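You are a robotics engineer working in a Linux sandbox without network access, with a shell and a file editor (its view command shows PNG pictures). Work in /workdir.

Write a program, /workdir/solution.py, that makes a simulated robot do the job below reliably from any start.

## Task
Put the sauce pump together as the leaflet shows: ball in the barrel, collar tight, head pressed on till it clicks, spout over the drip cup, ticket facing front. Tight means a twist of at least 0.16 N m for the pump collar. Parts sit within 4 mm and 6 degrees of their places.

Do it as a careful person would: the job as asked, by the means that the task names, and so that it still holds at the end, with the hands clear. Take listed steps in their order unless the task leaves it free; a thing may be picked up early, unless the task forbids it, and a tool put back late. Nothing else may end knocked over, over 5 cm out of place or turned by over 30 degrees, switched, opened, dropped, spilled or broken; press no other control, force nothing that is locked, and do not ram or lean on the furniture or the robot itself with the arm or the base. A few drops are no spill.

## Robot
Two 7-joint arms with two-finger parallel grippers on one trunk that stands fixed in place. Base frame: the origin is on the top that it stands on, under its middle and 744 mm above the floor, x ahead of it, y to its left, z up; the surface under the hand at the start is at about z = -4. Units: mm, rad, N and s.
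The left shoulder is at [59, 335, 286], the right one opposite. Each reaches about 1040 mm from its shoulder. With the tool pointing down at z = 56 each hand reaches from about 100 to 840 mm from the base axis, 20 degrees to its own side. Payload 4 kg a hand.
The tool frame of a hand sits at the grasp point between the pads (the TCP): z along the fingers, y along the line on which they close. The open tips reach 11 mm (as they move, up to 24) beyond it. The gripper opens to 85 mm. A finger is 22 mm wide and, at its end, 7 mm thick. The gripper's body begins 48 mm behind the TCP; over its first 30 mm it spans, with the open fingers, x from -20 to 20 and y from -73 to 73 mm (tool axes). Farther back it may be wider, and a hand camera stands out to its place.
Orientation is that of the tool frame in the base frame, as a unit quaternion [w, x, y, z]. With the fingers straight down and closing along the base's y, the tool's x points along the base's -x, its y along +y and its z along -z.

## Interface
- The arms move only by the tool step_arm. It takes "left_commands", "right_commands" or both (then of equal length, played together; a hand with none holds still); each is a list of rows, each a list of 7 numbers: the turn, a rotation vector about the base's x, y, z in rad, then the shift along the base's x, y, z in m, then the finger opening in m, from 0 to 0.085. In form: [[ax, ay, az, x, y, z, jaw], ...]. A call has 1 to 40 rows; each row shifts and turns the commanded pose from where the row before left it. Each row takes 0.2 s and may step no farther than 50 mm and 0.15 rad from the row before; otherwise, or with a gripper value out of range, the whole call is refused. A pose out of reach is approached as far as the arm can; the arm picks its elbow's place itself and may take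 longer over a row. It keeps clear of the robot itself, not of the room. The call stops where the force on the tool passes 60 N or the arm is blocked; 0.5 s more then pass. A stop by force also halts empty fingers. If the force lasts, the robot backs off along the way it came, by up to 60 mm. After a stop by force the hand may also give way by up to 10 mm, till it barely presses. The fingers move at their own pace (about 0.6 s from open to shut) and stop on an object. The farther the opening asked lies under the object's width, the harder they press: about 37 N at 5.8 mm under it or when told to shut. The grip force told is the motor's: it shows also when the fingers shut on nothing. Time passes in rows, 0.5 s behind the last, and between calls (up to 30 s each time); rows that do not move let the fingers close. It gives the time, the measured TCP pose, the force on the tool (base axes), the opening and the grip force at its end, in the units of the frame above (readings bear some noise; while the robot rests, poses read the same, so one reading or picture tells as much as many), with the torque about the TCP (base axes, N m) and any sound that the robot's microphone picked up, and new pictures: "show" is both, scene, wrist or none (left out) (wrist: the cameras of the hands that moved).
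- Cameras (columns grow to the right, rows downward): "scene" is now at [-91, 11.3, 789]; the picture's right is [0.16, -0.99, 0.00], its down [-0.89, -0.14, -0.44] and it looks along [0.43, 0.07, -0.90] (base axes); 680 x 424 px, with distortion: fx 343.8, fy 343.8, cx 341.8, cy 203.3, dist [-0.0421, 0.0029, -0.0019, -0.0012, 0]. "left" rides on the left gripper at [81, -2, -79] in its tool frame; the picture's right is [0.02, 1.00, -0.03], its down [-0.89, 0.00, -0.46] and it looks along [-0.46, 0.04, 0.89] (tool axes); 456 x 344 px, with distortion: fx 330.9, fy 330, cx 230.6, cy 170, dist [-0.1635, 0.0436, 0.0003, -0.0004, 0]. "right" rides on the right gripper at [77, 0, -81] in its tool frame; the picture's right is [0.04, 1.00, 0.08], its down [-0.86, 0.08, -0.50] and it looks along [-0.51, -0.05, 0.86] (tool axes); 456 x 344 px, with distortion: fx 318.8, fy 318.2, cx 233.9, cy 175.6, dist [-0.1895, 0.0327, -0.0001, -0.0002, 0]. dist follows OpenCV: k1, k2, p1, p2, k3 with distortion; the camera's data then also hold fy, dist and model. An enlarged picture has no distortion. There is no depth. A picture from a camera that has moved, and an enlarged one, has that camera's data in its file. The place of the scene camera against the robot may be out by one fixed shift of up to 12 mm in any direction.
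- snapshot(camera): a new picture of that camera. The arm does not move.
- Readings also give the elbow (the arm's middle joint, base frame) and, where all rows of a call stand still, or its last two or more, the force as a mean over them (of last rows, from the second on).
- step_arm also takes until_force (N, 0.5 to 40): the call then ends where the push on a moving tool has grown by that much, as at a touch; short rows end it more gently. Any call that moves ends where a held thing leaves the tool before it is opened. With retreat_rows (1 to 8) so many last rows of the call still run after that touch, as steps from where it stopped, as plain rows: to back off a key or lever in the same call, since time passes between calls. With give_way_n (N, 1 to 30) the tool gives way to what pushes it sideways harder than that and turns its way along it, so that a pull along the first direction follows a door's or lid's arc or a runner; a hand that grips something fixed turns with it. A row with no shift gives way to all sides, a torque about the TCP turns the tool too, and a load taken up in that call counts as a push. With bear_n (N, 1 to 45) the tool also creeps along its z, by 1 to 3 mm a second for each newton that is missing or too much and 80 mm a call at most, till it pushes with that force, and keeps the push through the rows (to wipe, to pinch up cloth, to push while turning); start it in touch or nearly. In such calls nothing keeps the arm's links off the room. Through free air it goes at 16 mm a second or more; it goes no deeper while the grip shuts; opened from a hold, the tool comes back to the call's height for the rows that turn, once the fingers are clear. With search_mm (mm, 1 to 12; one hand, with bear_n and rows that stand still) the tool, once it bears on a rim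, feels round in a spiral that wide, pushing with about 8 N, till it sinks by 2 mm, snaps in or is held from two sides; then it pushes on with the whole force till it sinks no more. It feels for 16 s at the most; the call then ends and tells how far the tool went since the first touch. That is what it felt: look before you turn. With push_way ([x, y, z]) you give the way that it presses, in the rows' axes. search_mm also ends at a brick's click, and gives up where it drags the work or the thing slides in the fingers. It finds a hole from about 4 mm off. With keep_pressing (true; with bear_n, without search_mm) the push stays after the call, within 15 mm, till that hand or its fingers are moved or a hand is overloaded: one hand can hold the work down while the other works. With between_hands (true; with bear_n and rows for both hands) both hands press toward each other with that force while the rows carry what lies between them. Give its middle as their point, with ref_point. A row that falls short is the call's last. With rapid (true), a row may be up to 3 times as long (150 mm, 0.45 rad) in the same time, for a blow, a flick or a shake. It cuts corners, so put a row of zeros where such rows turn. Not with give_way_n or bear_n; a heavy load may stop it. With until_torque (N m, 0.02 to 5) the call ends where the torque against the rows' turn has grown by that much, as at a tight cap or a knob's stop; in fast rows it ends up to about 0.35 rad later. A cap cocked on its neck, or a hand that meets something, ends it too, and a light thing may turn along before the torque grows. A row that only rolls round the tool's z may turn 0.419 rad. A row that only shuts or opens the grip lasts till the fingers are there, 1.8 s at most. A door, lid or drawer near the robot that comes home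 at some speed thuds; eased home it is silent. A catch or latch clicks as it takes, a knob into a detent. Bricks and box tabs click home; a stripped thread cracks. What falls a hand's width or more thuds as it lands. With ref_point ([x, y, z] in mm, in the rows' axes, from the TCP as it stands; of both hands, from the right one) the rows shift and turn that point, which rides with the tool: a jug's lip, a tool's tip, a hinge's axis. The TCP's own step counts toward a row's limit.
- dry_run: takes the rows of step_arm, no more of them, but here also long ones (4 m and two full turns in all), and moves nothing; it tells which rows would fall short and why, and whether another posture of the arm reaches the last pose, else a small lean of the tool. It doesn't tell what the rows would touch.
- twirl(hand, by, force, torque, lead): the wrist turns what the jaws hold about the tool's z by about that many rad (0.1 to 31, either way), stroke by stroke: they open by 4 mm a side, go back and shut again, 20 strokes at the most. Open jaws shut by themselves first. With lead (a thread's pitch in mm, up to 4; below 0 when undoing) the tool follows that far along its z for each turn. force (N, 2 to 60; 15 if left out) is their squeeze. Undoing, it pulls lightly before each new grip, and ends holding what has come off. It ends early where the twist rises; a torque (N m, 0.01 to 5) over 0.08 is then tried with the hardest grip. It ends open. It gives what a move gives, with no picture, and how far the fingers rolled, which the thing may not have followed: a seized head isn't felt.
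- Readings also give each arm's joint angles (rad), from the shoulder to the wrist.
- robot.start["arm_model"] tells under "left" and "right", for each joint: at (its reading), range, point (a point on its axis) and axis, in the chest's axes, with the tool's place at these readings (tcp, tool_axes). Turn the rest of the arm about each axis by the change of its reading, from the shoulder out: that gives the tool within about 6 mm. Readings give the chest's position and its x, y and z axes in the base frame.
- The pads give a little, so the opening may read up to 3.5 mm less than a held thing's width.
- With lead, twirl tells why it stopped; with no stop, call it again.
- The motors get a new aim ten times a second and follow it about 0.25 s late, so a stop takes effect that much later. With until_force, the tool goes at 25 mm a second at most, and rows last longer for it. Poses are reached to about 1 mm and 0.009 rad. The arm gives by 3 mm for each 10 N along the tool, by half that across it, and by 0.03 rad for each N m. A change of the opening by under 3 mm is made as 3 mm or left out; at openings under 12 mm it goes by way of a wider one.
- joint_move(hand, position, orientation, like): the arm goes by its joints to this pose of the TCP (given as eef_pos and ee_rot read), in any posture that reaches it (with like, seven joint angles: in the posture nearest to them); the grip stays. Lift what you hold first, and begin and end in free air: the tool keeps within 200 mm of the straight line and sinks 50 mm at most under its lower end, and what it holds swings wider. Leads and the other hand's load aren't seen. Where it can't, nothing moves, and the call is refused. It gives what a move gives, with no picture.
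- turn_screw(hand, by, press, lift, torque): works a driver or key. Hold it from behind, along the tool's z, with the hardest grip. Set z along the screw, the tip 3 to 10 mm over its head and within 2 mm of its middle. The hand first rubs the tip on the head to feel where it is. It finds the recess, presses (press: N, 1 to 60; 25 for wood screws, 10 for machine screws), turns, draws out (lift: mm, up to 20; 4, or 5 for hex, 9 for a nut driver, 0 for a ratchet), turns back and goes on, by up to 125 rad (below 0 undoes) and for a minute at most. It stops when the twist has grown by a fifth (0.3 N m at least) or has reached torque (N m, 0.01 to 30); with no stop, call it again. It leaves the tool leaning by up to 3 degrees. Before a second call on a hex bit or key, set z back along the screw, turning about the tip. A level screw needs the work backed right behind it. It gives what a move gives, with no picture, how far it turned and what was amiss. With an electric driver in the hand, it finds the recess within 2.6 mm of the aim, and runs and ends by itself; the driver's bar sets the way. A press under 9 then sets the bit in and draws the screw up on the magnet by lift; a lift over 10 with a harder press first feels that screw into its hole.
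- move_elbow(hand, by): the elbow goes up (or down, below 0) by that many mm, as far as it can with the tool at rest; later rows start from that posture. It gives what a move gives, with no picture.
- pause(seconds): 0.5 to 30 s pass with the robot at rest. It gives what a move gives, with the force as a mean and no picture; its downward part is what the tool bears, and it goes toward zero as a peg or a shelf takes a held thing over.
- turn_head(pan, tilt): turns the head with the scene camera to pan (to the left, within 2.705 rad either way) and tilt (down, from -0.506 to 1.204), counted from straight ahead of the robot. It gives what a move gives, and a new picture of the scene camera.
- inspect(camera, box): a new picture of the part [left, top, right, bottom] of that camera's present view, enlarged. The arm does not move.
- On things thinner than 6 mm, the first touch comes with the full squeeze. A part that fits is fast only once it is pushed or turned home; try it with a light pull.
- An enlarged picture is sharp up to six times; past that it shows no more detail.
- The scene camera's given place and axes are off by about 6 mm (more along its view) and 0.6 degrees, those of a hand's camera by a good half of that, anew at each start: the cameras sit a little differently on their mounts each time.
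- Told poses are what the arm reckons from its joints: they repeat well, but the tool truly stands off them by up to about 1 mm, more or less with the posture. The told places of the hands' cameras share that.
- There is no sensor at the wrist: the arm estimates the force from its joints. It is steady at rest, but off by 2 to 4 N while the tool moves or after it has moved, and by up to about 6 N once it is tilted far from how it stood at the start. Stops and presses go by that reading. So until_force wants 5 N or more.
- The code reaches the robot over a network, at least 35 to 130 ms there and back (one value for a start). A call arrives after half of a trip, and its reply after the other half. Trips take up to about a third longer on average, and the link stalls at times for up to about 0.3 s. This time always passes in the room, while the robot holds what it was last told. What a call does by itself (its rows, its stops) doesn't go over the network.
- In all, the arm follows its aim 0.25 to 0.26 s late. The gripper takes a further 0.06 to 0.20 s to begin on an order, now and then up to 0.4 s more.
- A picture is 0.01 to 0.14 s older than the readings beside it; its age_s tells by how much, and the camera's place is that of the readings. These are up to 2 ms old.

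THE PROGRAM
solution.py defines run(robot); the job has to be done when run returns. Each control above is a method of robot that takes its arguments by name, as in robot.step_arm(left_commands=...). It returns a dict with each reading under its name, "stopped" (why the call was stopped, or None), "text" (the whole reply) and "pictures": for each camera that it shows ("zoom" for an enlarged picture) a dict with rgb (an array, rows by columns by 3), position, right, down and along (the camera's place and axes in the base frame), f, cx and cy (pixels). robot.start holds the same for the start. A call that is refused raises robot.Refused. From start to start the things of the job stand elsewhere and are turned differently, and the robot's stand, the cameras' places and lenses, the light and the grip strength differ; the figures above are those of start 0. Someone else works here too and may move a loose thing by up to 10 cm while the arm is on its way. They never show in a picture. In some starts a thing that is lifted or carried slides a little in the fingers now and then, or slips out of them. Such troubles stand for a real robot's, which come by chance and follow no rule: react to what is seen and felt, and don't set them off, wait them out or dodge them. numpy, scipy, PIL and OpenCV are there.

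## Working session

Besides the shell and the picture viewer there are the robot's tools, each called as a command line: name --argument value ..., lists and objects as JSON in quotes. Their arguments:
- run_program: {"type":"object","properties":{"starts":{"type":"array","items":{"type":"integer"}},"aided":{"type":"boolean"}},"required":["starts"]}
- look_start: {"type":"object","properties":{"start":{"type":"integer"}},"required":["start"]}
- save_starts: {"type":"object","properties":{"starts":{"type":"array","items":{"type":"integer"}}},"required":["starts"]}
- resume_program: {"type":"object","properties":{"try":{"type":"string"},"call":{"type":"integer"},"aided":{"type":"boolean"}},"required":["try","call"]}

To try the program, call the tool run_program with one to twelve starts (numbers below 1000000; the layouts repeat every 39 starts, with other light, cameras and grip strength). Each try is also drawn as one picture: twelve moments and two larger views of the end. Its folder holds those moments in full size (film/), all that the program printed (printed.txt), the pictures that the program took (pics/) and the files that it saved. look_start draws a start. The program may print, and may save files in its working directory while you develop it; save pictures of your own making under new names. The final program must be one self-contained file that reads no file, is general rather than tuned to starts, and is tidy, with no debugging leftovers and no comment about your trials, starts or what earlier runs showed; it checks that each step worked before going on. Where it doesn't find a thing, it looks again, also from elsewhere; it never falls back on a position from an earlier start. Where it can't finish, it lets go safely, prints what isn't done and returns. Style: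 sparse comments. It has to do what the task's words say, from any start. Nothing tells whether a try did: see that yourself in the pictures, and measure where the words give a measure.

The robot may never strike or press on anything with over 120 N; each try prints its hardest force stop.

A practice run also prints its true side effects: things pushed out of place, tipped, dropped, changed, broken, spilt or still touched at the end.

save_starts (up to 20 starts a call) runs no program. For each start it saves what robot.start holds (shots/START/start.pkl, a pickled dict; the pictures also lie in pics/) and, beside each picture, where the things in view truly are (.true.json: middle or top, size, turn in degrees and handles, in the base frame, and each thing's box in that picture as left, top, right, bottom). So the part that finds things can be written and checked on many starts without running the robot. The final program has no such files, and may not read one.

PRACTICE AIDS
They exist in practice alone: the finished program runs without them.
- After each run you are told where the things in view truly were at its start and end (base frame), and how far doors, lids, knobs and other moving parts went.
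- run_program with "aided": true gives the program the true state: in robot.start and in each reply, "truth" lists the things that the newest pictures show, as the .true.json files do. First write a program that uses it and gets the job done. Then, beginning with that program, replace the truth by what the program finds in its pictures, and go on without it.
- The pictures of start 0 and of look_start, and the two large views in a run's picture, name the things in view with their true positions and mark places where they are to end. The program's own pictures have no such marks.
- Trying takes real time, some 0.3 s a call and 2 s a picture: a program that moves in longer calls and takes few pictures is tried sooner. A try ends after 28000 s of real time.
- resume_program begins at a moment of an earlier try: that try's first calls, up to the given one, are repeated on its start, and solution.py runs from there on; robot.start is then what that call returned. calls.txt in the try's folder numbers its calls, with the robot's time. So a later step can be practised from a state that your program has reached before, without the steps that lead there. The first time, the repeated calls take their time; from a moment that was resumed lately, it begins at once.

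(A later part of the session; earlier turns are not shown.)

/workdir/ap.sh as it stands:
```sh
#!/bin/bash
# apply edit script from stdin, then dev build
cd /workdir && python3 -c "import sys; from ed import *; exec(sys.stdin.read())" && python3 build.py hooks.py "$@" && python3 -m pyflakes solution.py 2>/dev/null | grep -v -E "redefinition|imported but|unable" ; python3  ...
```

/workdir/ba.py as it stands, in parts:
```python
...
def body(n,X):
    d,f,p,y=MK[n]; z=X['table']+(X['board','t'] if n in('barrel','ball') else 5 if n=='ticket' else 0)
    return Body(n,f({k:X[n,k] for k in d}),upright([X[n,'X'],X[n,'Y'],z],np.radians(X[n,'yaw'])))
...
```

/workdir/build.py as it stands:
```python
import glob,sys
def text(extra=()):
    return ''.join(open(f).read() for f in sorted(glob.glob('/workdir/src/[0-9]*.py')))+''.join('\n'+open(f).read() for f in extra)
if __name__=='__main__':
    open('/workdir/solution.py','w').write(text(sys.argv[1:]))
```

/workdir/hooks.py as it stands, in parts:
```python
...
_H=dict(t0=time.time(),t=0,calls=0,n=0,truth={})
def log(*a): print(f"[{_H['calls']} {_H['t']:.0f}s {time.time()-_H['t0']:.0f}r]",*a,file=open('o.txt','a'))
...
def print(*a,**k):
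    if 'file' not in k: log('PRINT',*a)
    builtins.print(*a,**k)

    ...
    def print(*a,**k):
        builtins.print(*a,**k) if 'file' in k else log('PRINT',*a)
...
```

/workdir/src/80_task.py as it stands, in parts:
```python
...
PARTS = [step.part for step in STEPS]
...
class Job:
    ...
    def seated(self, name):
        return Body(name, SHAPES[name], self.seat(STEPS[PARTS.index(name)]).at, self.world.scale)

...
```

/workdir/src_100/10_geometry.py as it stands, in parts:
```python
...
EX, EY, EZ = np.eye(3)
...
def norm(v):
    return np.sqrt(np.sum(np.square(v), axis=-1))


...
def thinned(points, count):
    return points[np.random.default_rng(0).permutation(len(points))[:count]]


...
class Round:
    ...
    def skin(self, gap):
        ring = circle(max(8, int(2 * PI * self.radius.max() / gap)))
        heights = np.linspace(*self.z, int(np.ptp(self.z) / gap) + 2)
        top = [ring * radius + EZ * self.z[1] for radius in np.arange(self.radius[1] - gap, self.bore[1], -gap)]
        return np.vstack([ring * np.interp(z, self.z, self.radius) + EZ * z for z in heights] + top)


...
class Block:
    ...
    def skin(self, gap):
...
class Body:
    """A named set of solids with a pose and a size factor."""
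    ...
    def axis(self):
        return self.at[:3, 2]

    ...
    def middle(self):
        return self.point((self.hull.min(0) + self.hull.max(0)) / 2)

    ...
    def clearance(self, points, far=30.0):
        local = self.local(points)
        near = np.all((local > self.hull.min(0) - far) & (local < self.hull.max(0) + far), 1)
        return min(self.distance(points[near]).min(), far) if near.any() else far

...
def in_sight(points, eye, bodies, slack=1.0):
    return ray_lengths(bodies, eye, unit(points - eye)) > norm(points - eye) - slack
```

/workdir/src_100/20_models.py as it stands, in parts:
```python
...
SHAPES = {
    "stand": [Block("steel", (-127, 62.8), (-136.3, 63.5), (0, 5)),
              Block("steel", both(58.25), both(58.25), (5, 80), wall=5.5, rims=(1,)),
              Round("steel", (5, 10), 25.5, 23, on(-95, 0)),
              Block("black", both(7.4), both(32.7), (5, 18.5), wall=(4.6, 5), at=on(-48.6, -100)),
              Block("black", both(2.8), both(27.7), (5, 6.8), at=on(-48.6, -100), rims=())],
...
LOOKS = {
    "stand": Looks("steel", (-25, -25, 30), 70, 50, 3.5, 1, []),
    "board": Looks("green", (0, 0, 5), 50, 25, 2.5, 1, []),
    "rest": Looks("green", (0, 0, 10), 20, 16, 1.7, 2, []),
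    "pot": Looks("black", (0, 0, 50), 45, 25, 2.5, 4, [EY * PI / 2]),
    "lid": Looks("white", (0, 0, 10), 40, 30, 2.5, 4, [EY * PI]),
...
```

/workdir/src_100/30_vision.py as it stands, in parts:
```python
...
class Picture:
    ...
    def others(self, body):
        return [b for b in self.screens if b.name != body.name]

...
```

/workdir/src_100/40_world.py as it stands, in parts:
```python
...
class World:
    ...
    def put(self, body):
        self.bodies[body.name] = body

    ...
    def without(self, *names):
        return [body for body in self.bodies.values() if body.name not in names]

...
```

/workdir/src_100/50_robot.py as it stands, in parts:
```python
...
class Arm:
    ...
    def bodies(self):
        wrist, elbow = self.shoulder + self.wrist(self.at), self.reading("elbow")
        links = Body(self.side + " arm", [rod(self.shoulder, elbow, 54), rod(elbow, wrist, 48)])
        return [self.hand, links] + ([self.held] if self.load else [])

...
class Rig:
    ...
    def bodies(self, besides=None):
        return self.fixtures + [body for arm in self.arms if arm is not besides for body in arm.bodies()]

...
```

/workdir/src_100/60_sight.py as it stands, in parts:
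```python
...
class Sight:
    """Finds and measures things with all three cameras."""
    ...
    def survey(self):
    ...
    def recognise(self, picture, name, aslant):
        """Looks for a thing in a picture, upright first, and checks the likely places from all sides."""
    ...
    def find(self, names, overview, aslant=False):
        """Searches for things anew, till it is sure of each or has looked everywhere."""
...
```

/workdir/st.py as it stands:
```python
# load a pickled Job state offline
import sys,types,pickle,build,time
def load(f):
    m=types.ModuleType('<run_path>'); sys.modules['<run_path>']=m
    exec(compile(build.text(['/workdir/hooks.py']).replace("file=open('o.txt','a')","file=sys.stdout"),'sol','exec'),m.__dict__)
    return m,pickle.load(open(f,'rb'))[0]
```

```bash
cd /workdir && for s in 30 69 108 147; do echo == $s; ./f.sh 101 $s 0 400 130 | grep "lid" | head -9; done; sed -n 95,337p src/60_sight.py
```

```text
== 30
70 m4 lid 0.43 r0.42/0.45@0.4 at [522.2 -35.5 3.4] tilt 1.9
72 m5 lid 0.14 s0.11/0.12@0.8 r0.24/0.26@0.8 at [371.3 130.1 4.8] tilt 1.6
75 m6 lid 0.03 s0.16/0.23@0.9 l0.02/0.03@0.9 r-0.00/-0.01@0.9 at [251.3 206.6 12.5] tilt 0.3
78 m7 lid 0.53 s0.66/0.66@0.8 l0.31/0.42@0.4 r0.64/0.68@0.7 at [352.9 210.9 -2.9] tilt 178.6
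81 m8 lid 0.39 s0.68/0.69@0.4 l0.37/0.40@0.5 r0.41/0.42@1.0 at [517.5 -44.6 15.5] tilt 177.4
86 m9 lid 0.26 s0.66/0.69@0.4 l0.31/0.35@0.5 r0.01/0.02@0.3 at [518.4 -45.3 14.8] tilt 176.9
89 m10 lid 0.74 s0.79/0.79@0.4 l0.73/0.73@0.5 r0.81/0.81@0.2 at [531.2 11.2 3.1] tilt 179.4
130 m26 lid 0.81 l0.79/0.85@0.7 r0.83/0.92@0.7 at [112.1 488.5 7.3] tilt 0.3
156 slide [-0.3 0.4 1.7] [-0.4 -0.3 0. ]
== 69
69 m4 lid 0.30 r0.29/0.39@0.3 at [525.8 -36.5 0.1] tilt 1.8
72 m5 lid 0.62 s0.64/0.67@0.2 l0.59/0.62@0.2 r0.74/0.76@0.2 at [532. 130.9 15.9] tilt 7.6
82 m6 lid 0.25 s0.54/0.55@0.3 l-0.00/-0.01@0.2 r0.58/0.59@0.3 at [531.6 131.1 20.9] tilt 15.7
85 m7 lid 0.34 s0.69/0.72@0.4 l-0.06/-0.09@0.3 r0.51/0.53@0.8 at [523.9 11.9 12.5] tilt 179.3
90 m8 lid 0.38 s0.71/0.74@0.4 l-0.02/-0.04@0.2 r0.52/0.52@0.7 at [524.7 11.7 12.9] tilt 178.5
93 m9 lid 0.36 s0.77/0.77@0.4 l0.81/0.81@0.2 r0.35/0.38@1.0 at [527.5 -38.3 -1.7] tilt 179.2
96 m10 lid 0.36 s0.70/0.70@0.4 l-0.02/-0.03@0.3 r0.70/0.70@0.5 at [528.5 86.9 14.6] tilt 177.8
129 m24 lid 0.17 s0.15/0.17@0.6 l0.18/0.19@0.7 at [359.9 213.5 11.1] tilt 1.9
132 m25 lid 0.11 s0.08/0.08@0.9 l0.27/0.28@0.8 r0.15/0.16@0.7 at [368.4 139.5 11.6] tilt 0.4
== 108
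71 m4 lid 0.17 s0.45/0.46@0.5 l0.03/0.21@0.3 r-0.03/-0.07@0.2 at [412.9 233.1 7.7] tilt 1.1
73 m5 lid 0.21 s0.19/0.26@0.8 r0.24/0.29@0.7 at [371.3 135.6 2.9] tilt 0.1
76 m6 lid 0.06 s0.17/0.34@0.4 l0.08/0.30@0.4 r0.01/0.03@0.4 at [485.2 -19.9 2.4] tilt 0.2
78 m7 lid 0.17 s0.18/0.18@0.5 l0.00/0.00@0.0 at [355.9 208.3 10.3] tilt 178.5
81 m8 lid 0.18 s0.49/0.55@0.7 l0.30/0.32@0.2 r0.07/0.08@0.7 at [359.3 135.9 6.1] tilt 177.9
84 m9 lid 0.53 s0.58/0.60@0.4 l0.55/0.58@0.5 r0.52/0.52@0.7 at [521.8 10.4 12.9] tilt 179.6
147 slide [0.3 -0.5 2. ] [0.2 -0.3 -0.2]
154 STEP lid
154 miss lid 263.9 -120.4 179.6
== 147
71 m4 lid 0.18 s0.16/0.21@0.8 r0.19/0.29@0.7 at [373.2 132.2 0.5] tilt 2.4
74 m5 lid 0.16 s0.35/0.35@0.2 l0.32/0.35@0.2 r0.13/0.21@0.5 at [519.3 -27.5 12.5] tilt 0.7
77 m6 lid 0.33 s0.69/0.69@0.5 l0.56/0.58@0.5 r0.30/0.41@1.0 at [519.9 -47.4 -3.1] tilt 177.7
80 m7 lid 0.65 s0.70/0.70@0.4 l0.64/0.64@0.5 r0.69/0.70@0.5 at [525.4 86.4 18.8] tilt 173.2
83 m8 lid 0.53 s0.67/0.69@0.4 l0.65/0.70@0.5 r0.49/0.50@0.7 at [528.4 26.4 5.5] tilt 179.7
145 slide [-1. 0.1 -0.7] [-0.1 -0.2 0.1]
152 STEP lid
152 miss lid 213.5 -115.7 173.3
160 plan lid 2.9r NONE
    """Finds and measures things with all three cameras."""

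    CLEAR, SURE, LIKELY = 0.62, 0.45, 0.27

    def __init__(self, rig, world, mover):
        self.rig, self.world, self.mover = rig, world, mover

    def survey(self):
        self.mover.park_all()
        lens = self.rig.scene
        corners = lens.pixels(self.rig.head, np.array([(x, y, z) for x, z in ((-90, 0), (780, 280)) for y in both(680)]))
        data = self.rig.mosaic(lens, np.maximum(corners.min(0), 0), np.minimum(corners.max(0), lens.size), 3, 4)
        overview = Picture(data, lens, self.rig.bodies())
        self.world.map_table(overview)
        return overview

    def view(self, bodies, arm=None, border=10.0, lenses=None):
        """Close-ups of some bodies from each camera that sees them. The given arm's camera is trusted most."""
        names, robot = [body.name for body in bodies], self.rig.bodies()
        screens = [body for body in robot + self.world.without() if body.name not in names]
        points, pictures = np.vstack([thinned(body.cloud, 200) for body in bodies]), []
        for lens in lenses or self.rig.lenses:
            at = self.rig.viewpoint(lens)
            seen = points[lens.covers(at, points) & in_sight(points, at[:3, 3], screens)]
            if len(seen) > 0.08 * len(points):
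                picture = Picture(self.rig.close_up(lens, seen, border), lens, robot, names, seen.mean(0))
                picture.screens = screens + bodies
                if arm and lens is arm.lens:
                    picture.slack = 0.2
                pictures.append(picture)
        return pictures

    def measure(self, body, arm=None, span=5.0, skew=0.0):
        """The body's pose as the cameras see it now, how well they agree, and how many good views there were."""
        pictures = self.view([body], arm, span + 6)
        if not pictures:
            return body, 0.0, 0
        if body.name == "spring":
            best = max(pictures, key=lambda picture: picture.share_seen(body) * picture.density(body.middle))
            phases = [body.moved(body.at @ upright(0, k * PI / 3)) for k in range(6)]
            body = max(phases, key=lambda phase: best.best_shift(phase, span, 0.4)[1])
        gap, frame = self.world.gap_under(body), pose(pictures[0].focus)
        rests = abs(gap) < 2.4 and body.foot < self.world.table + 15
        body, rise = body.moved(shifted(body.at, -gap * rests * EZ)), 0 if rests else 9
        if skew:
            body = best_place(pictures, body, body.at, (span, span, rise), skew * EZ, 4)
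        spin = 0.0 if is_upright(body) and not LOOKS[body.name].symmetry else 0.15
        sway, twist = spin * EZ, (0, 0, 0) if body.name == "ball" else (0.02, 0.02, 0.1)
        if body.name == "ticket" and is_upright(body):
            frame, sway, twist = upright(body.origin, body.yaw), 0.2 * EY, (0.02, 0.06, 0.05)
        body = best_place(pictures, body, frame, (span, span, rise), sway)
        if body.name == "head" and is_upright(body):
            body = best_place(pictures, body, upright(body.origin, body.yaw), (span, 0, rise), 0.22 * EY)
        estimate = Estimate(body, (2, 2, 2 if rise else 0.3), twist, 0.01, frame)
        body = fit(pictures, [estimate], 1.0, 1.2)[0].resized(self.world.scale, pictures[0].focus)
        if body.name == "collar" and agreement(pictures, upended(body)) > agreement(pictures, body) + 0.03:
            body = upended(body)
        if body.name == "ticket":
            body = read_print(pictures, body)
        elif body.name == "pot":
            body = find_mouth(pictures, body)
        elif not LOOKS[body.name].symmetry and abs(body.axis[2]) < 0.9:
            body = body.moved(body.at @ upright(0, heading(-body.at[2, :3])))
        score = agreement(pictures, body) * (body.foot > self.world.table - 4)
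        if body.name == "cup":  # its empty ring on the stand looks much like it
            score *= ramp(transparency(pictures, body, self.world["stand"]), 0.58, 0.33)
        return body, score, sum(picture.share_seen(body) > 0.4 for picture in pictures)

    def measure_held(self, arm, parent):
        """Measures how a part sits in the fingers, together with the thing that is to take it."""
        frame = arm.at @ on(0, 0, fingertip(arm.opening) - 8)
        others, turns = [self.world[parent]] if parent else [], arm.load.name != "ball"
        best, found = self.LIKELY if turns else 0.1, None
        for span, twist in ((11, 0.35), (22, 1.3)):
            pictures = self.view([arm.held] + others, arm, 40 * twist)
            if parent == "lid":
                others = [best_place(pictures, others[0], HERE, (5, 5, 0), 0 * EZ)]
            held = best_place(pictures, arm.held, frame, (span, 0, span), EY * twist * turns, span / 9)
            estimates = [Estimate(held, (2, 0.4, 2), np.multiply((0.01, 0.03, 0.02), turns), 0.002, frame)]
            estimates += [Estimate(body, (1, 1, 0.3), (0.003, 0.003, 0.01), 0.001, pose(body.middle)) for body in others]
            bodies = fit(pictures, estimates, span / 11, span / 9)
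            if held.name == "ticket":
                bodies[0] = read_print(pictures, bodies[0])
            score = agreement(pictures, bodies[0], 0.6) * (arm.hand.clearance(bodies[0].cloud) < 2.5)
            if score > best:
                best, found = score + 0.08, bodies
            if score > self.SURE:
                break
        if not found:
            raise Trouble(f"the {arm.load.name} is not seen in the fingers")
        arm.load = found[0].moved(inverse(arm.at) @ found[0].at)
        for body in found[1:]:
            self.world.put(body)

    def point_camera(self, target, distance, slant, screens=()):
        rolls = np.linspace(-2.4, 2.4, 9)
        options = [(arm, arm.gaze(target, distance, roll, slant)) for arm in self.rig.arms for roll in rolls]
        clear = [(arm, T) for arm, T in options if in_sight(target[None], (T @ arm.mount)[:3, 3], screens)[0]]
        return self.mover.visit(clear if len(clear) > 3 else options, 85.0)[0]

    def look_down_on(self, body):
        slant = 0.3 if body.name == "spring" else 0.0
        return self.measure(body, self.point_camera(body.middle, 290, slant, self.world.without(body.name)))

    def contents(self, barrel):
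        """Which parts lie in the barrel. They show light against its dark floor; wires across its rim show dark."""
        lens = self.point_camera(barrel.point((0, 0, 70)), 290, 0.0).lens
        picture = Picture(self.rig.close_up(lens, barrel.corners, 10), lens)

        def light(radii, z):
            rings = np.vstack([circle(48) * radius + EZ * z for radius in radii])
            return sample(picture.image, picture.project(barrel.point(rings))).mean(1)

        rim = light(range(23, 27), 116)
        if np.any(rim < 0.75 * np.minimum(np.roll(rim, 1), np.roll(rim, -1))):
            return []
        dark, zones = 0.15 * np.median(light([16], 116)), {"ball": range(2, 6), "spring": range(6, 14)}
        return [name for name, radii in zones.items() if np.mean(light(radii, 75) < dark) < 0.43]

    def update(self, body, least=LIKELY):
        """Measures a thing where it is expected. Returns whether it is there."""
        body, score, _ = self.measure(body, self.mover.busy)
        if score >= least:
            self.world.put(body)
        return score >= least

    def refresh(self, name):
        """Measures a thing again, and searches for it if it is not where it was."""
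        if name in self.world.bodies:
            body, score, views = self.measure(self.world[name], self.mover.busy)
            if score < self.LIKELY or not views:
                with suppress(Trouble):
                    body, score, views = self.look_down_on(self.world[name])
            if score >= self.LIKELY:
                self.world.put(body)
                return body
        return self.search(name)

    def search(self, name):
        self.find([name], self.survey(), aslant=name != "ball")
        if name not in self.world.bodies:
            raise Missing(f"the {name} is nowhere to be seen")
        return self.world[name]

    def check(self, names):
        """Makes sure that things still lie where they lay, as far as a camera sees them."""
        moved = []
        for body in [self.world[name] for name in names if name in self.world.bodies]:
            scores = []
            for lens in self.rig.lenses:
                if not scores or max(scores) < self.LIKELY:
                    scores += [picture.best_shift(body, 3, 0.5, True)[1] for picture in self.view([body], lenses=[lens])
                               if picture.share_seen(body) > 0.7]
            if scores and max(scores) < self.LIKELY:
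                moved.append(body.name)
        for name in moved:
            with suppress(Trouble):
                self.refresh(name)

    def calibrate(self, overview):
        """Corrects all cameras by the finger pads and by the stand seen from several sides."""
        score, stand = (self.world.matches(overview, "stand", 0 * EZ) + [(0, None)])[0]
        if score < self.LIKELY:
            raise Trouble("the stand is not in sight")
        self.world.put(stand)
        self.world.find_obstacles(overview)
        pictures, pads = self.view([stand], border=30), []
        for arm in self.rig.arms:
            hand = pad_model(arm.side + " hand", arm.opening, arm.at)
            pads.append(Estimate(hand, 0.1, 0.001, 0))
            for side in (1, -1):
                pad = hand.point([(x, side * y, z) for x in both(11) for y in (42, 50) for z in (-26, 11)])
                pictures.append(Picture(self.rig.close_up(arm.lens, pad, 9), arm.lens, [hand], [hand.name], pad.mean(0)))
                pictures[-1].slack = 0.05
            for distance, roll, slant in ((330, 1.6, 0.5), (480, 0.0, 0.15), (330, -1.6, 0.5)):
                with suppress(Trouble):
                    self.mover.travel(arm, arm.within_reach(arm.gaze(stand.middle, distance, roll * arm.sign, slant)))
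                    pictures += self.view([stand], arm, 30, [arm.lens])
            self.mover.park(arm)
        for span, width in ((24, 3.0), (3, 1.0)):
            estimate = Estimate(stand, 20, (0.002, 0.002, 0.1), 0.03)
            stand = fit(pictures, [estimate] + pads, span, width, lenses=self.rig.lenses)[0]
        if agreement([p for p in pictures if p.shows(stand)], stand) < self.LIKELY:
            raise Trouble("the cameras do not agree on the stand")
        self.world.put(stand.moved(upright(stand.origin, stand.yaw)))
        self.world.table, self.world.scale = stand.origin[2], stand.scale
        self.world.map_table(overview)
        self.world.find_obstacles(overview)

    def hand_views(self):
        """Pictures from the hands into the well and all over the table."""
        well = self.world["stand"].origin
        places = [well] + [np.array([x, y * side, 0]) for x, y in ((160, 480), (400, 330), (130, 130)) for side in (1, -1)]
        for place in places:
            with suppress(Trouble):
                lens = self.point_camera(place, 430, 0.1 if place is well else 0.35).lens
                yield Picture(self.rig.mosaic(lens, np.zeros(2), 1.0 * lens.size, 2, 2), lens, self.rig.bodies())

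    def verify(self, guess, least):
        """Measures a thing where it may be, from near by if in doubt. Returns the score and the body."""
        body, score, views = self.measure(guess)
        if score > max(least, self.LIKELY) and (views < 2 or score < self.SURE):
            with suppress(Trouble):
                body, score, views = self.look_down_on(body)
        return score * (views > 0), body

    def recognise(self, picture, name, aslant):
        """Looks for a thing in a picture, upright first, and checks the likely places from all sides."""
        best, places, enough = (0.0, None), [], self.CLEAR if aslant else self.SURE
        for lying in [0 * EZ] + LOOKS[name].lying:
            matches = self.world.matches(picture, name, lying) if best[0] < enough else []
            places += matches
            for score, guess in matches[:3]:
                if score > max(0.17, 0.55 * matches[0][0]):
                    best = max(best, self.verify(guess, best[0]), key=first)
        places += [best] if best[0] > self.LIKELY else []
        for score, guess in distinct(places, 50)[:2] if aslant else ():
            if best[0] < enough and score > 0.1:
                pictures = self.view([guess], None, 15 + 0.6 * guess.reach)
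                score, body = self.verify(settle(pictures, guess), best[0]) if pictures else best
                best, enough = (score, body) if score > best[0] + 0.05 else best, self.SURE
        return best

    def find(self, names, overview, aslant=False):
        """Searches for things anew, till it is sure of each or has looked everywhere."""
        doubtful = {name: (self.LIKELY + 0.05, None) for name in names}
        for name in names:
            self.world.bodies.pop(name, None)
        for picture in itertools.chain([overview], self.hand_views()):
            for name in list(doubtful):
                score, body = self.recognise(picture, name, aslant)
                if score > self.SURE:
                    self.world.put(body)
                    del doubtful[name]
                elif score > doubtful[name][0]:
                    doubtful[name] = score, body
            if not doubtful:
                break
        for _, body in doubtful.values():
            if body:
                self.world.put(body)
```

```bash
cd /workdir && sed -n 151,203p src/40_world.py; grep -n "def agreement" -A14 src/*.py; grep -n "def share_seen" -A8 src/*.py; for s in 30 69; do echo == $s; ./f.sh 101 $s 128 400 130 | grep "lid" | head -22; done; python3 - <<'EOF'
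import cv2,numpy as np
ims=[cv2.imread(f'runs/101_start{s}/m/{n}.jpg') for s,n in ((30,10),(147,7),(30,7))]
w=max(i.shape[1] for i in ims)
im=np.vstack([np.pad(i,((0,0),(0,w-i.shape[1]),(0,0))) for i in ims]); cv2.imwrite('v/a.png',cv2.resize(im,None,fx=.72,fy=.72,interpolation=cv2.INTER_AREA))
EOF
```

```text
    def overlaps(self, body, others):
        points = body.skin(max(body.reach / 6, 4))
        points += unit(body.middle - points) * min(0.25 * body.reach, 12)
        points = points[points[:, 2] > self.table + 7]
        return any(np.sum(other.distance(points) < 0) > 0.1 * len(points) for other in others
                   if norm(other.middle - body.middle) < other.reach + body.reach)

    def spots(self, picture, name, height):
        """Points at a height over the table where the picture shows a thing's paint, best first."""
        looks, unexplained = LOOKS[name], np.ones(picture.size[::-1], np.float32)
        for body in picture.screens:
            if body.name != "board" and (body.name != "stand" or looks.radius > 10):
                picture.blank(unexplained, body)
        chart = self.chart(picture, looks.paint, height, 0.5 + unexplained / 2) * (self.margin > 0)
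        chart = cv2.GaussianBlur(chart, (0, 0), 0.6 * looks.radius / CELL)
        if name == "stand":
            chart = ramp(chart, 0.6, 0.9) * cv2.blur(self.chart(picture, "table", 0), (181, 181))
        spots = np.array(list(itertools.islice(peaks(chart, looks.span, 0.2), 600))).reshape(-1, 3)
        spots = spots + EZ * (self.table + height)
        return spots[in_sight(spots, picture.eye, picture.screens, 25)]

    def matches(self, picture, name, lying):
        """Likely poses of a thing that lies in a given way on the table or the lid, as (score, body), best first."""
        looks, body = LOOKS[name], Body(name, SHAPES[name], pose(R=turn(lying)), self.scale)
        picture.screens = picture.robot + self.without(name)
        anchor = body.point(looks.anchor)
        symmetry = looks.symmetry if abs(body.axis[2]) > 0.99 else 1
        arc = 2 * PI * norm((body.corners - anchor)[:, :2]).max() / (2.2 * looks.step)
        yaws = np.linspace(0, 2 * PI / symmetry, int(arc / symmetry), endpoint=False) if symmetry else np.zeros(1)
        if name == "stand":
            yaws = yaws[np.abs(wrap(yaws)) < 1.4]
        height, lid, guesses = anchor[2] - body.corners[:, 2].min(), self.bodies.get("lid"), []
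        spots = list(self.spots(picture, name, height + 2)[:max(150 // len(yaws), 6)])
        if lid and lid.origin[2] > self.table + 50:
            high = self.spots(picture, name, height + lid.origin[2] + 9 - self.table)
            spots += list(high[norm((high - lid.origin)[:, :2]) < lid.reach][:6])
        for spot in spots:
            tries = [body.moved(upright(spot, yaw) @ shifted(body.at, -anchor)) for yaw in yaws]
            found = [(*picture.best_shift(b, looks.span, looks.step, True), b) for b in tries]
            shift, score, best = max(found, key=lambda entry: entry[1])
            way = picture.on_level(picture.project(spot) + shift, spot[2]) - spot
            guesses.append((score, best.moved(shifted(best.at, way))))
        results = []
        for _, body in sorted(guesses, key=first, reverse=True)[:8]:
            estimate = Estimate(body, (20, 20, 2), (0, 0, 0.2), 0.02 if name == "stand" else 0.005)
            body, = fit([picture], [estimate], 2 * looks.step, 1.3 * looks.step, looks.step / 4)
            picture.offset = np.zeros(3)
            if not self.overlaps(body, picture.others(body)):
                score = picture.score(body, looks.step / 2, True) * min(1, picture.share_seen(body) / 0.7) ** 0.5
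                results.append((score, body))
        return distinct(results, 8)


src/60_sight.py:27:def agreement(pictures, body, coloured=0.85):
src/60_sight.py-28-    """How well the pictures show a body where it is thought to be, from 0 to 1."""
src/60_sight.py-29-    weights, scores = weights_of(pictures, body), np.array([picture.score(body, 0.5, coloured) for picture in pictures])
src/60_sight.py-30-    return weights @ scores - 0.5 * np.sqrt(weights @ (scores - weights @ scores) ** 2)
src/60_sight.py-31-
src/60_sight.py-32-
src/60_sight.py-33-def transparency(pictures, body, behind):
src/60_sight.py-34-    """How well the pictures show those edges of another thing that a body would hide, from 0 to 1."""
src/60_sight.py-35-    total, count = 0.0, 20
src/60_sight.py-36-    for picture in map(copy, pictures):
src/60_sight.py-37-        picture.screens = picture.others(body)
src/60_sight.py-38-        points, pixels, normals = picture.outline(behind)
src/60_sight.py-39-        hidden = ~in_sight(points, picture.eye, [body])
src/60_sight.py-40-        if hidden.sum() > 12:
src/60_sight.py-41-            blur = 0.35 * picture.density(body.middle)
src/30_vision.py:243:    def share_seen(self, body):
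src/30_vision.py-244-        points = body.edges(self.eye)[0]
src/30_vision.py-245-        return len(self.outline(body)[0]) / max(in_sight(points, self.eye, [body]).sum(), 1)
src/30_vision.py-246-
src/30_vision.py-247-    def score(self, body, blur=0.6, coloured=0.0):
src/30_vision.py-248-        return self.best_shift(body, 0, blur, coloured)[1]
src/30_vision.py-249-
src/30_vision.py-250-    def edge_offsets(self, pixels, normals, width):
src/30_vision.py-251-        """Distance along each normal to the likeliest edge within about width pixels."""
== 30
130 m26 lid 0.81 l0.79/0.85@0.7 r0.83/0.92@0.7 at [112.1 488.5 7.3] tilt 0.3
156 slide [-0.3 0.4 1.7] [-0.4 -0.3 0. ]
163 STEP lid
163 miss lid 368.6 -98.9 8.4
171 plan lid 0.2r left cost 4.8 grip 3.5 tilt 24 roll 0.1
176 m31 lid 0.84 l0.84/0.85@1.0 r0.82/0.91@0.7 at [111.8 491.3 7.3] tilt 0.0
185 m32 lid 0.83 s0.82/0.83@0.8 l0.85/0.87@0.9 r0.82/0.84@0.9 at [358.9 214.3 130.6] tilt 0.4
185 slide [-0.5 -0.2 0.5] [0.2 0.2 -0.4]
192 m33 lid 0.76 s0.80/0.82@0.8 l0.75/0.77@0.9 r0.72/0.80@0.9 at [360.1 216.6 128.6] tilt 3.0
192 slide [1.2 -0.1 0.5] [2. 2.8 3. ]
196 m34 lid 0.75 s0.83/0.83@0.8 l0.82/0.86@0.9 r0.67/0.72@0.9 at [359.4 216. 130.3] tilt 1.8
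196 slide [-0.3 0.3 -0.1] [-0.1 -1.6 1.2]
203 m35 lid 0.84 s0.82/0.82@1.0 l0.85/0.86@1.0 r0.90/0.90@1.0 at [358.6 215.6 106.1] tilt 0.0
203 miss lid 0.7 0.1 0.6
== 69
129 m24 lid 0.17 s0.15/0.17@0.6 l0.18/0.19@0.7 at [359.9 213.5 11.1] tilt 1.9
132 m25 lid 0.11 s0.08/0.08@0.9 l0.27/0.28@0.8 r0.15/0.16@0.7 at [368.4 139.5 11.6] tilt 0.4
135 m26 lid 0.01 s-0.04/-0.05@0.9 l0.19/0.26@0.9 r0.03/0.06@0.8 at [273.5 214.6 17.8] tilt 2.5
138 m27 lid 0.70 s0.71/0.71@0.4 l0.70/0.70@0.4 r0.69/0.71@0.5 at [528.9 87.4 17.8] tilt 174.2
141 m28 lid 0.37 s0.67/0.68@0.6 l0.33/0.34@0.7 r0.28/0.30@0.5 at [366.1 136.1 -2.9] tilt 177.8
143 m29 lid 0.43 s0.46/0.53@0.4 l0.40/0.42@0.3 at [363.7 209.7 10.4] tilt 178.6
252 slide [-0. 0.3 7.5] [-0.3 -0. -0.1]
256 slide [-0.1 0.8 0.4] [-0.3 -0.1 0.1]
263 STEP lid
263 miss lid 216.0 -116.7 174.2
271 plan lid 2.1r NONE
271 plan lid 3.3r NONE
273 m41 lid 0.80 s0.80/0.80@0.3 r0.80/0.80@0.5 at [532.6 85.8 12.6] tilt 173.5
273 plan lid 2.0r NONE
273 plan lid 2.0r NONE
275 m42 lid 0.80 s0.79/0.79@0.3 r0.81/0.81@0.5 at [533.1 86.2 12.7] tilt 172.9
275 plan lid 2.1r NONE
275 plan lid 2.1r NONE
275 plan lid 2.1r NONE
275 plan lid 2.1r NONE
275 plan lid 2.1r NONE
275 plan lid 2.2r NONE
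```

View /workdir/v/a.png

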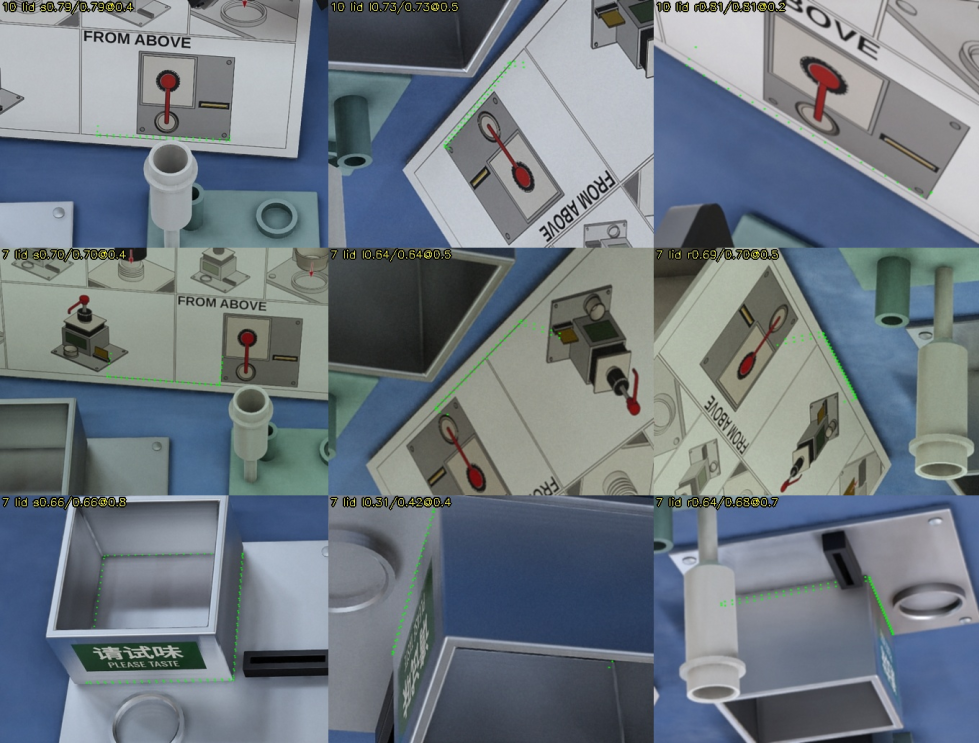

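```bash
cd /workdir && head -c 700 neg.py; echo; grep -n "overlaps\|def in_sight" -A0 src/*.py; grep -n "def in_sight" -A8 src/10_geometry.py; python3 - <<'EOF'
import glob,re,numpy as np,collections
S=collections.defaultdict(list)
for f in sorted(glob.glob('runs/0[89]*_start*/o.txt')):
    t=open(f).read()
    if 'STEP pot' not in t or ' stand ' not in t: continue
    t=t[:t.index('STEP pot')]; best={}
    for n,s in re.findall(r' m\d+ (\w+) (-?[\d.]+) ',t): best[n]=max(best.get(n,0),float(s))
    for n,s in best.items(): S[n].append(s)
for n,s in S.items(): print(n,len(s),np.sort(s)[:5],np.median(s))
EOF
```

```text
_i2=Job.install
def _neg(self,step):
    if step.part in('ball','spring'):
        log('NEG',self.sight.look_down_on(Body(step.part,SHAPES[step.part],self.seat(step).at,self.world.scale))[1])
    return _i2(self,step)
Job.install=_neg

src/10_geometry.py:387:def in_sight(points, eye, bodies, slack=1.0):
--
src/40_world.py:151:    def overlaps(self, body, others):
--
src/40_world.py:198:            if not self.overlaps(body, picture.others(body)):
387:def in_sight(points, eye, bodies, slack=1.0):
388-    return ray_lengths(bodies, eye, unit(points - eye)) > norm(points - eye) - slack
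389-
390-
stand 54 [0.57 0.67 0.67 0.67 0.68] 0.74
board 54 [0.41 0.43 0.46 0.46 0.53] 0.65
pot 54 [0.74 0.75 0.77 0.78 0.79] 0.87
lid 54 [0.69 0.8  0.81 0.81 0.82] 0.85
barrel 54 [0.46 0.5  0.71 0.74 0.74] 0.8
collar 54 [0.49 0.65 0.65 0.66 0.67] 0.79
head 54 [0.69 0.75 0.75 0.75 0.76] 0.8
cup 54 [0.66 0.67 0.68 0.68 0.69] 0.755
ticket 54 [0.45 0.46 0.46 0.47 0.48] 0.58
spring 54 [0.22 0.49 0.5  0.52 0.52] 0.6
ball 54 [0.45 0.46 0.47 0.47 0.47] 0.55
plunger 54 [0.47 0.47 0.47 0.49 0.5 ] 0.58
rest 54 [0.16 0.24 0.31 0.33 0.35] 0.585
```

```bash
cd /workdir && rm -f stop.txt && ./ap.sh <<'EOF'
sub('40','''    def overlaps(self, body, others):
        points = body.skin(max(body.reach / 6, 4))
''','''    def is_roofed(self, body):
        return in_sight(thinned(body.cloud, 200), body.middle + 600 * EZ, self.without(body.name)).mean() < 0.4

    def overlaps(self, body, others):
        points = body.skin(max(body.reach / 6, 4))
''')
sub('40','if not self.overlaps(body, picture.others(body)):','if not self.overlaps(body, picture.others(body)) and not self.is_roofed(body):')
sub('60','return score * (views > 0), body','return score * (views > 0 and not self.world.is_roofed(body)), body')
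sub('60','''        """Searches for things anew, till it is sure of each or has looked everywhere."""
''','''        """Searches for things anew, till it is sure of each or has looked everywhere.

        Paper and steel can look like the white parts, so those have to be seen more clearly.
        """
''')
sub('60','''                score, body = self.recognise(picture, name, aslant)
                if score > self.SURE:
                    self.world.put(body)
                    del doubtful[name]
                elif score > doubtful[name][0]:
                    doubtful[name] = score, body
''','''                score, body = doubtful[name] = max(doubtful[name], self.recognise(picture, name, aslant), key=first)
                if score > self.SURE:
                    self.world.put(body)
                    if score > self.CLEAR or aslant or LOOKS[name].paint != "white":
                        del doubtful[name]
''')
EOF
cat > neg2.py <<'EOF'
_ver=Sight.verify
def _v(self,guess,least):
    s,b=_ver(self,guess,least)
    t=self.world.bodies.get('x'+b.name)
    if t and norm(t.middle-b.middle)<25: return 0.0,b
    if t: log('NEG',b.name,round(float(s),2),f"m{_H['n']}",b.middle,round(float(b.axis[2]),1),min(self.world.without(b.name),key=lambda o:b.clearance(o.cloud,200)).name)
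    return (min(s,0.3) if t else s),b
Sight.verify=_v
def _asm(self):
    names=[n for n in PARTS if n in self.world.bodies]; log('FOUND',{n:self.world[n].middle.round(0).tolist() for n in names})
    for n in names:
        b=copy(self.world.bodies.pop(n)); b.name='x'+n; self.world.put(b)
    self.sight.find(names,self.sight.survey())
Job.assemble=_asm
EOF
python3 build.py hooks.py neg2.py; python3 - <<'EOF'
import st,pickle,numpy as np,glob
for s,ns in ((30,(10,26)),(69,(5,27)),(108,(9,)),(147,(7,8))):
    m,j=st.load(f'runs/101_start{s}/state_pot.pkl')
    for n in ns:
        name,at,sc=pickle.load(open(f'runs/101_start{s}/m/{n}.pkl','rb'))[1][0]; b=m.Body(name,m.SHAPES[name],at,sc)
        print(s,n,m.in_sight(m.thinned(b.cloud,200),b.middle+600*m.EZ,j.world.without(name)).mean().round(2),end='; ')
print()
low={}
for f in glob.glob('runs/099_start29[79]/state_*.pkl'):
    m,j=st.load(f)
    for n,b in j.world.bodies.items():
        if n in m.LOOKS and (n not in j.done or n==j.done[-1]): low[n,n in j.done]=min(low.get((n,n in j.done),1),float(m.in_sight(m.thinned(b.cloud,200),b.middle+600*m.EZ,j.world.without(n)).mean().round(2)))
    n=m.PARTS[len(j.done)]; b=j.seated(n); low[n,'seated']=float(m.in_sight(m.thinned(b.cloud,200),b.middle+600*m.EZ,j.world.without(n)).mean().round(2))
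print({k:v for k,v in low.items() if v<0.9})
EOF
```

```text
30 10 0.14; 30 26 1.0; 69 5 0.16; 69 27 0.29; 108 9 0.2; 147 7 0.24; 147 8 0.14; 
{('stand', False): 0.47, ('board', False): 0.84, ('ticket', False): 0.88, ('rest', False): 0.84, ('cup', True): 0.78, ('cup', 'seated'): 0.85}
```

```bash
cd /workdir; grep -c "NEG" solution.py; ls stop.txt drop.json resume.txt 2>&1 | cut -c1-40; grep -n "def ray_lengths" -A8 src/10_geometry.py
```

```text
1
ls: cannot access 'stop.txt': No such fi
ls: cannot access 'drop.json': No such f
ls: cannot access 'resume.txt': No such 
377:def ray_lengths(bodies, eye, ways):
378-    lengths = np.full(len(ways), np.inf)
379-    for body in bodies:
380-        toward = body.middle - eye
381-        near = toward @ toward - (ways @ toward) ** 2 < 1.2 * body.reach ** 2
382-        if near.any():
383-            lengths[near] = np.minimum(lengths[near], body.hits(eye, ways[near]).min(0))
384-    return lengths
385-
```

run_program --starts '[69,108,147,66,68]'

```text
start 69: the program ran to its end; ended at 710 s after 551 calls; force stops 0; side effects: none; picture: runs/102_start69/film.png
truly, at the start (base frame, mm): square sauce pot middle [382.0, 449.0, 42.0], turned -175.0 degrees; sauce pot lid middle [111.0, 490.0, 6.0], turned -80.0 degrees; pump barrel middle [379.0, 7.0, 61.0], turned 2.0 degrees; valve ball middle [330.0, -73.0, 4.0], turned -91.0 degrees; pump spring middle [161.0, -8.0, 9.0], turned 120.0 degrees; pump plunger middle [166.0, 83.0, 25.0], turned 29.0 degrees; drip cup middle [226.0, -139.0, 4.0], turned -78.0 degrees; oyster sauce ticket middle [335.0, 567.0, 19.0], turned 89.0 degrees; pump collar middle [243.0, -22.0, 7.0], turned -101.0 degrees; pump head middle [347.0, -218.0, 5.0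], turned 125.0 degrees; tasting cups carton middle [657.0, -272.0, 92.0], turned -95.0 degrees; leaflet middle [583.0, 115.0, 129.0], turned -95.0 degrees; draining board middle [369.0, -40.0, 13.0], turned -91.0 degrees; ticket rest middle [335.0, 567.0, -1.0], turned -91.0 degrees; tasting cups carton middle [638.0, 624.0, 92.0], turned -96.0 degrees
truly, at the end (base frame, mm): square sauce pot middle [382.0, 449.0, 42.0], turned -175.0 degrees; sauce pot lid middle [111.0, 490.0, 6.0], turned -80.0 degrees; pump barrel middle [379.0, 7.0, 61.0], turned 2.0 degrees; valve ball middle [330.0, -73.0, 4.0], turned -91.0 degrees; pump spring middle [161.0, -8.0, 9.0], turned 120.0 degrees; pump plunger middle [166.0, 83.0, 25.0], turned 29.0 degrees; drip cup middle [226.0, -139.0, 4.0], turned -78.0 degrees; oyster sauce ticket middle [335.0, 567.0, 19.0], turned 89.0 degrees; pump collar middle [243.0, -22.0, 7.0], turned -101.0 degrees; pump head middle [347.0, -218.0, 5.0], turned 125.0 degrees; ticket rest middle [335.0, 567.0, -1.0], turned -91.0 degrees

start 108: the program ran to its end; ended at 678 s after 615 calls; force stops 0; side effects: none; picture: runs/102_start108/film.png
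truly, at the start (base frame, mm): square sauce pot middle [382.0, 449.0, 42.0], turned -175.0 degrees; sauce pot lid middle [112.0, 490.0, 6.0], turned -80.0 degrees; pump barrel middle [379.0, 7.0, 61.0], turned 1.0 degrees; valve ball middle [330.0, -73.0, 4.0], turned -91.0 degrees; pump spring middle [161.0, -8.0, 9.0], turned 120.0 degrees; pump plunger middle [166.0, 83.0, 25.0], turned 29.0 degrees; drip cup middle [226.0, -139.0, 4.0], turned -78.0 degrees; oyster sauce ticket middle [335.0, 567.0, 19.0], turned 89.0 degrees; pump collar middle [243.0, -23.0, 7.0], turned -101.0 degrees; pump head middle [347.0, -218.0, 5.0], turned 125.0 degrees; draining board middle [369.0, -40.0, 13.0], turned -91.0 degrees; leaflet middle [583.0, 114.0, 129.0], turned -95.0 degrees; tasting cups carton middle [657.0, -272.0, 92.0], turned -95.0 degrees; ticket rest middle [335.0, 567.0, -1.0], turned -91.0 degrees
truly, at the end (base frame, mm): square sauce pot middle [382.0, 449.0, 42.0], turned -175.0 degrees; sauce pot lid middle [112.0, 490.0, 6.0], turned -80.0 degrees; pump barrel middle [379.0, 7.0, 61.0], turned 1.0 degrees; pump spring middle [161.0, -8.0, 9.0], turned 120.0 degrees; pump plunger middle [166.0, 83.0, 25.0], turned 29.0 degrees; drip cup middle [226.0, -139.0, 4.0], turned -78.0 degrees; oyster sauce ticket middle [335.0, 567.0, 19.0], turned 89.0 degrees; pump collar middle [243.0, -23.0, 7.0], turned -101.0 degrees; pump head middle [347.0, -218.0, 5.0], turned 125.0 degrees; ticket rest middle [335.0, 567.0, -1.0], turned -91.0 degrees

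start 147: the program ran to its end; ended at 637 s after 561 calls; force stops 0; side effects: none; picture: runs/102_start147/film.png
truly, at the start (base frame, mm): square sauce pot middle [382.0, 449.0, 42.0], turned -175.0 degrees; pump barrel middle [379.0, 7.0, 61.0], turned 1.0 degrees; pump spring middle [161.0, -8.0, 9.0], turned 120.0 degrees; pump plunger middle [166.0, 83.0, 25.0], turned 29.0 degrees; drip cup middle [226.0, -139.0, 4.0], turned -78.0 degrees; oyster sauce ticket middle [335.0, 567.0, 19.0], turned 89.0 degrees; pump collar middle [243.0, -23.0, 7.0], turned -101.0 degrees; pump head middle [347.0, -218.0, 5.0], turned 125.0 degrees; draining board middle [369.0, -40.0, 13.0], turned -91.0 degrees; leaflet middle [583.0, 114.0, 129.0], turned -95.0 degrees; tasting cups carton middle [657.0, -272.0, 92.0], turned -95.0 degrees; ticket rest middle [335.0, 567.0, -1.0], turned -91.0 degrees; tasting cups carton middle [638.0, 624.0, 92.0], turned -96.0 degrees
truly, at the end (base frame, mm): square sauce pot middle [382.0, 449.0, 42.0], turned -175.0 degrees; sauce pot lid middle [112.0, 490.0, 6.0], turned -80.0 degrees; pump barrel middle [379.0, 7.0, 61.0], turned 1.0 degrees; pump spring middle [161.0, -8.0, 9.0], turned 120.0 degrees; pump plunger middle [166.0, 83.0, 25.0], turned 29.0 degrees; drip cup middle [226.0, -139.0, 4.0], turned -78.0 degrees; oyster sauce ticket middle [335.0, 567.0, 19.0], turned 89.0 degrees; pump collar middle [243.0, -23.0, 7.0], turned -101.0 degrees; pump head middle [347.0, -218.0, 5.0], turned 125.0 degrees; ticket rest middle [335.0, 567.0, -1.0], turned -91.0 degrees

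start 66: the program ran to its end; ended at 694 s after 613 calls; force stops 0; side effects: none; picture: runs/102_start66/film.png
truly, at the start (base frame, mm): square sauce pot middle [495.0, 169.0, 45.0], turned -156.0 degrees; sauce pot lid middle [300.0, 393.0, 8.0], turned 145.0 degrees; pump barrel middle [225.0, -99.0, 65.0], turned -89.0 degrees; valve ball middle [165.0, -85.0, 6.0], turned 28.0 degrees; pump spring middle [197.0, 209.0, 11.0], turned -6.0 degrees; pump plunger middle [375.0, 116.0, 33.0], turned -73.0 degrees; drip cup middle [89.0, 35.0, 6.0], turned 35.0 degrees; oyster sauce ticket middle [522.0, 359.0, 21.0], turned 48.0 degrees; pump collar middle [173.0, 134.0, 9.0], turned -175.0 degrees; pump head middle [75.0, -165.0, 7.0], turned -137.0 degrees; leaflet middle [467.0, -137.0, 129.0], turned -144.0 degrees; ticket rest middle [522.0, 359.0, 1.0], turned -132.0 degrees; draining board middle [191.0, -86.0, 16.0], turned -136.0 degrees
truly, at the end (base frame, mm): square sauce pot middle [495.0, 169.0, 45.0], turned -156.0 degrees; sauce pot lid middle [300.0, 393.0, 8.0], turned 145.0 degrees; pump barrel middle [225.0, -99.0, 65.0], turned -89.0 degrees; valve ball middle [165.0, -85.0, 6.0], turned 28.0 degrees; pump spring middle [197.0, 209.0, 11.0], turned -6.0 degrees; pump plunger middle [375.0, 116.0, 33.0], turned -73.0 degrees; drip cup middle [89.0, 35.0, 6.0], turned 35.0 degrees; oyster sauce ticket middle [522.0, 359.0, 21.0], turned 48.0 degrees; pump collar middle [173.0, 134.0, 9.0], turned -175.0 degrees; pump head middle [75.0, -165.0, 7.0], turned -137.0 degrees; tasting cups carton middle [216.0, -447.0, 93.0], turned -139.0 degrees

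start 68: the program ran to its end; ended at 606 s after 540 calls; force stops 0; side effects: none; picture: runs/102_start68/film.png
truly, at the start (base frame, mm): square sauce pot middle [368.0, 57.0, 43.0], turned 2.0 degrees; sauce pot lid middle [77.0, 144.0, 7.0], turned 39.0 degrees; pump barrel middle [489.0, -250.0, 62.0], turned 78.0 degrees; valve ball middle [422.0, -332.0, 5.0], turned 107.0 degrees; pump spring middle [526.0, -470.0, 10.0], turned 10.0 degrees; pump plunger middle [500.0, -115.0, 26.0], turned 35.0 degrees; drip cup middle [219.0, -305.0, 6.0], turned -93.0 degrees; oyster sauce ticket middle [345.0, 247.0, 20.0], turned 109.0 degrees; pump collar middle [186.0, -407.0, 8.0], turned 2.0 degrees; pump head middle [355.0, -456.0, 6.0], turned -93.0 degrees; leaflet middle [653.0, -23.0, 134.0], turned -81.0 degrees; tasting cups carton middle [716.0, -509.0, 86.0], turned -87.0 degrees; draining board middle [478.0, -286.0, 15.0], turned -79.0 degrees
truly, at the end (base frame, mm): square sauce pot middle [368.0, 57.0, 43.0], turned 2.0 degrees; sauce pot lid middle [77.0, 144.0, 7.0], turned 39.0 degrees; pump barrel middle [489.0, -250.0, 62.0], turned 78.0 degrees; valve ball middle [422.0, -332.0, 5.0], turned 107.0 degrees; pump spring middle [526.0, -470.0, 10.0], turned 10.0 degrees; pump plunger middle [500.0, -115.0, 26.0], turned 35.0 degrees; drip cup middle [219.0, -305.0, 6.0], turned -93.0 degrees; oyster sauce ticket middle [345.0, 247.0, 20.0], turned 109.0 degrees; pump collar middle [186.0, -407.0, 8.0], turned 2.0 degrees; pump head middle [355.0, -456.0, 6.0], turned -93.0 degrees; child shirts carton middle [462.0, 740.0, 94.0], turned -85.0 degrees; folded red t-shirt middle [12.0, 843.0, 44.0], turned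 -84.0 degrees
```

```bash
cd /workdir && grep -h FOUND runs/102_*/o.txt | sed -E "s/.*('lid': \[[^]]*\]).*/\1/"; grep -c NEG runs/102_*/o.txt | cut -d: -f2 | tr '\n' ' '; grep NEG runs/102_*/o.txt | sed -E 's/runs.102_start([0-9]+).o.txt:\[[^]]*\] NEG/\1/; s/ +/ /g' | sort -k3 -g -r | head -14
```

```text
'lid': [112.0, 490.0, 7.0]
'lid': [112.0, 490.0, 7.0]
'lid': [300.0, 393.0, 9.0]
'lid': [76.0, 144.0, 7.0]
'lid': [111.0, 491.0, 7.0]
128 103 108 114 107 108 lid 0.52 m77 [363.9 212.5 9.7] -1.0 stand
69 lid 0.43 m64 [363.3 211.8 9.2] -1.0 stand
69 cup 0.34 m130 [133.6 454.2 23.1] 0.1 xlid
68 lid 0.31 m58 [ 405.1 -163.5 3.8] -1.0 stand
108 lid 0.27 m222 [289. 134.3 5.4] 1.0 stand
108 collar 0.27 m61 [ 635.8 -128.7 18. ] 0.0 carton 0
69 lid 0.26 m161 [287.3 133.8 5.8] 1.0 stand
69 cup 0.26 m160 [108.8 456.2 15.9] -1.0 xlid
68 collar 0.26 m37 [400.2 -5.5 19.2] 0.0 xpot
68 barrel 0.26 m25 [ 55.1 125.4 58.4] 1.0 xlid
66 cup 0.26 m167 [ 272.9 -170.2 28.4] 0.2 leaflet
147 lid 0.26 m176 [283.2 132.7 6.8] -1.0 stand
68 lid 0.25 m106 [ 404.1 -183.1 24.9] -1.0 stand
68 lid 0.25 m104 [388.4 -78. 9.6] 1.0 stand
```

```bash
cd /workdir && python3 lint.py | tail -4 | head -2; python3 build.py; rm -rf src_103; cp -r src src_103; grep -cE "open\(|pickle|imwrite|NEG" solution.py; md5sum solution.py
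```

```text
unused []
stored only set()
0
cd5ae4bed12357b4a9e03575049fe962  solution.py
```

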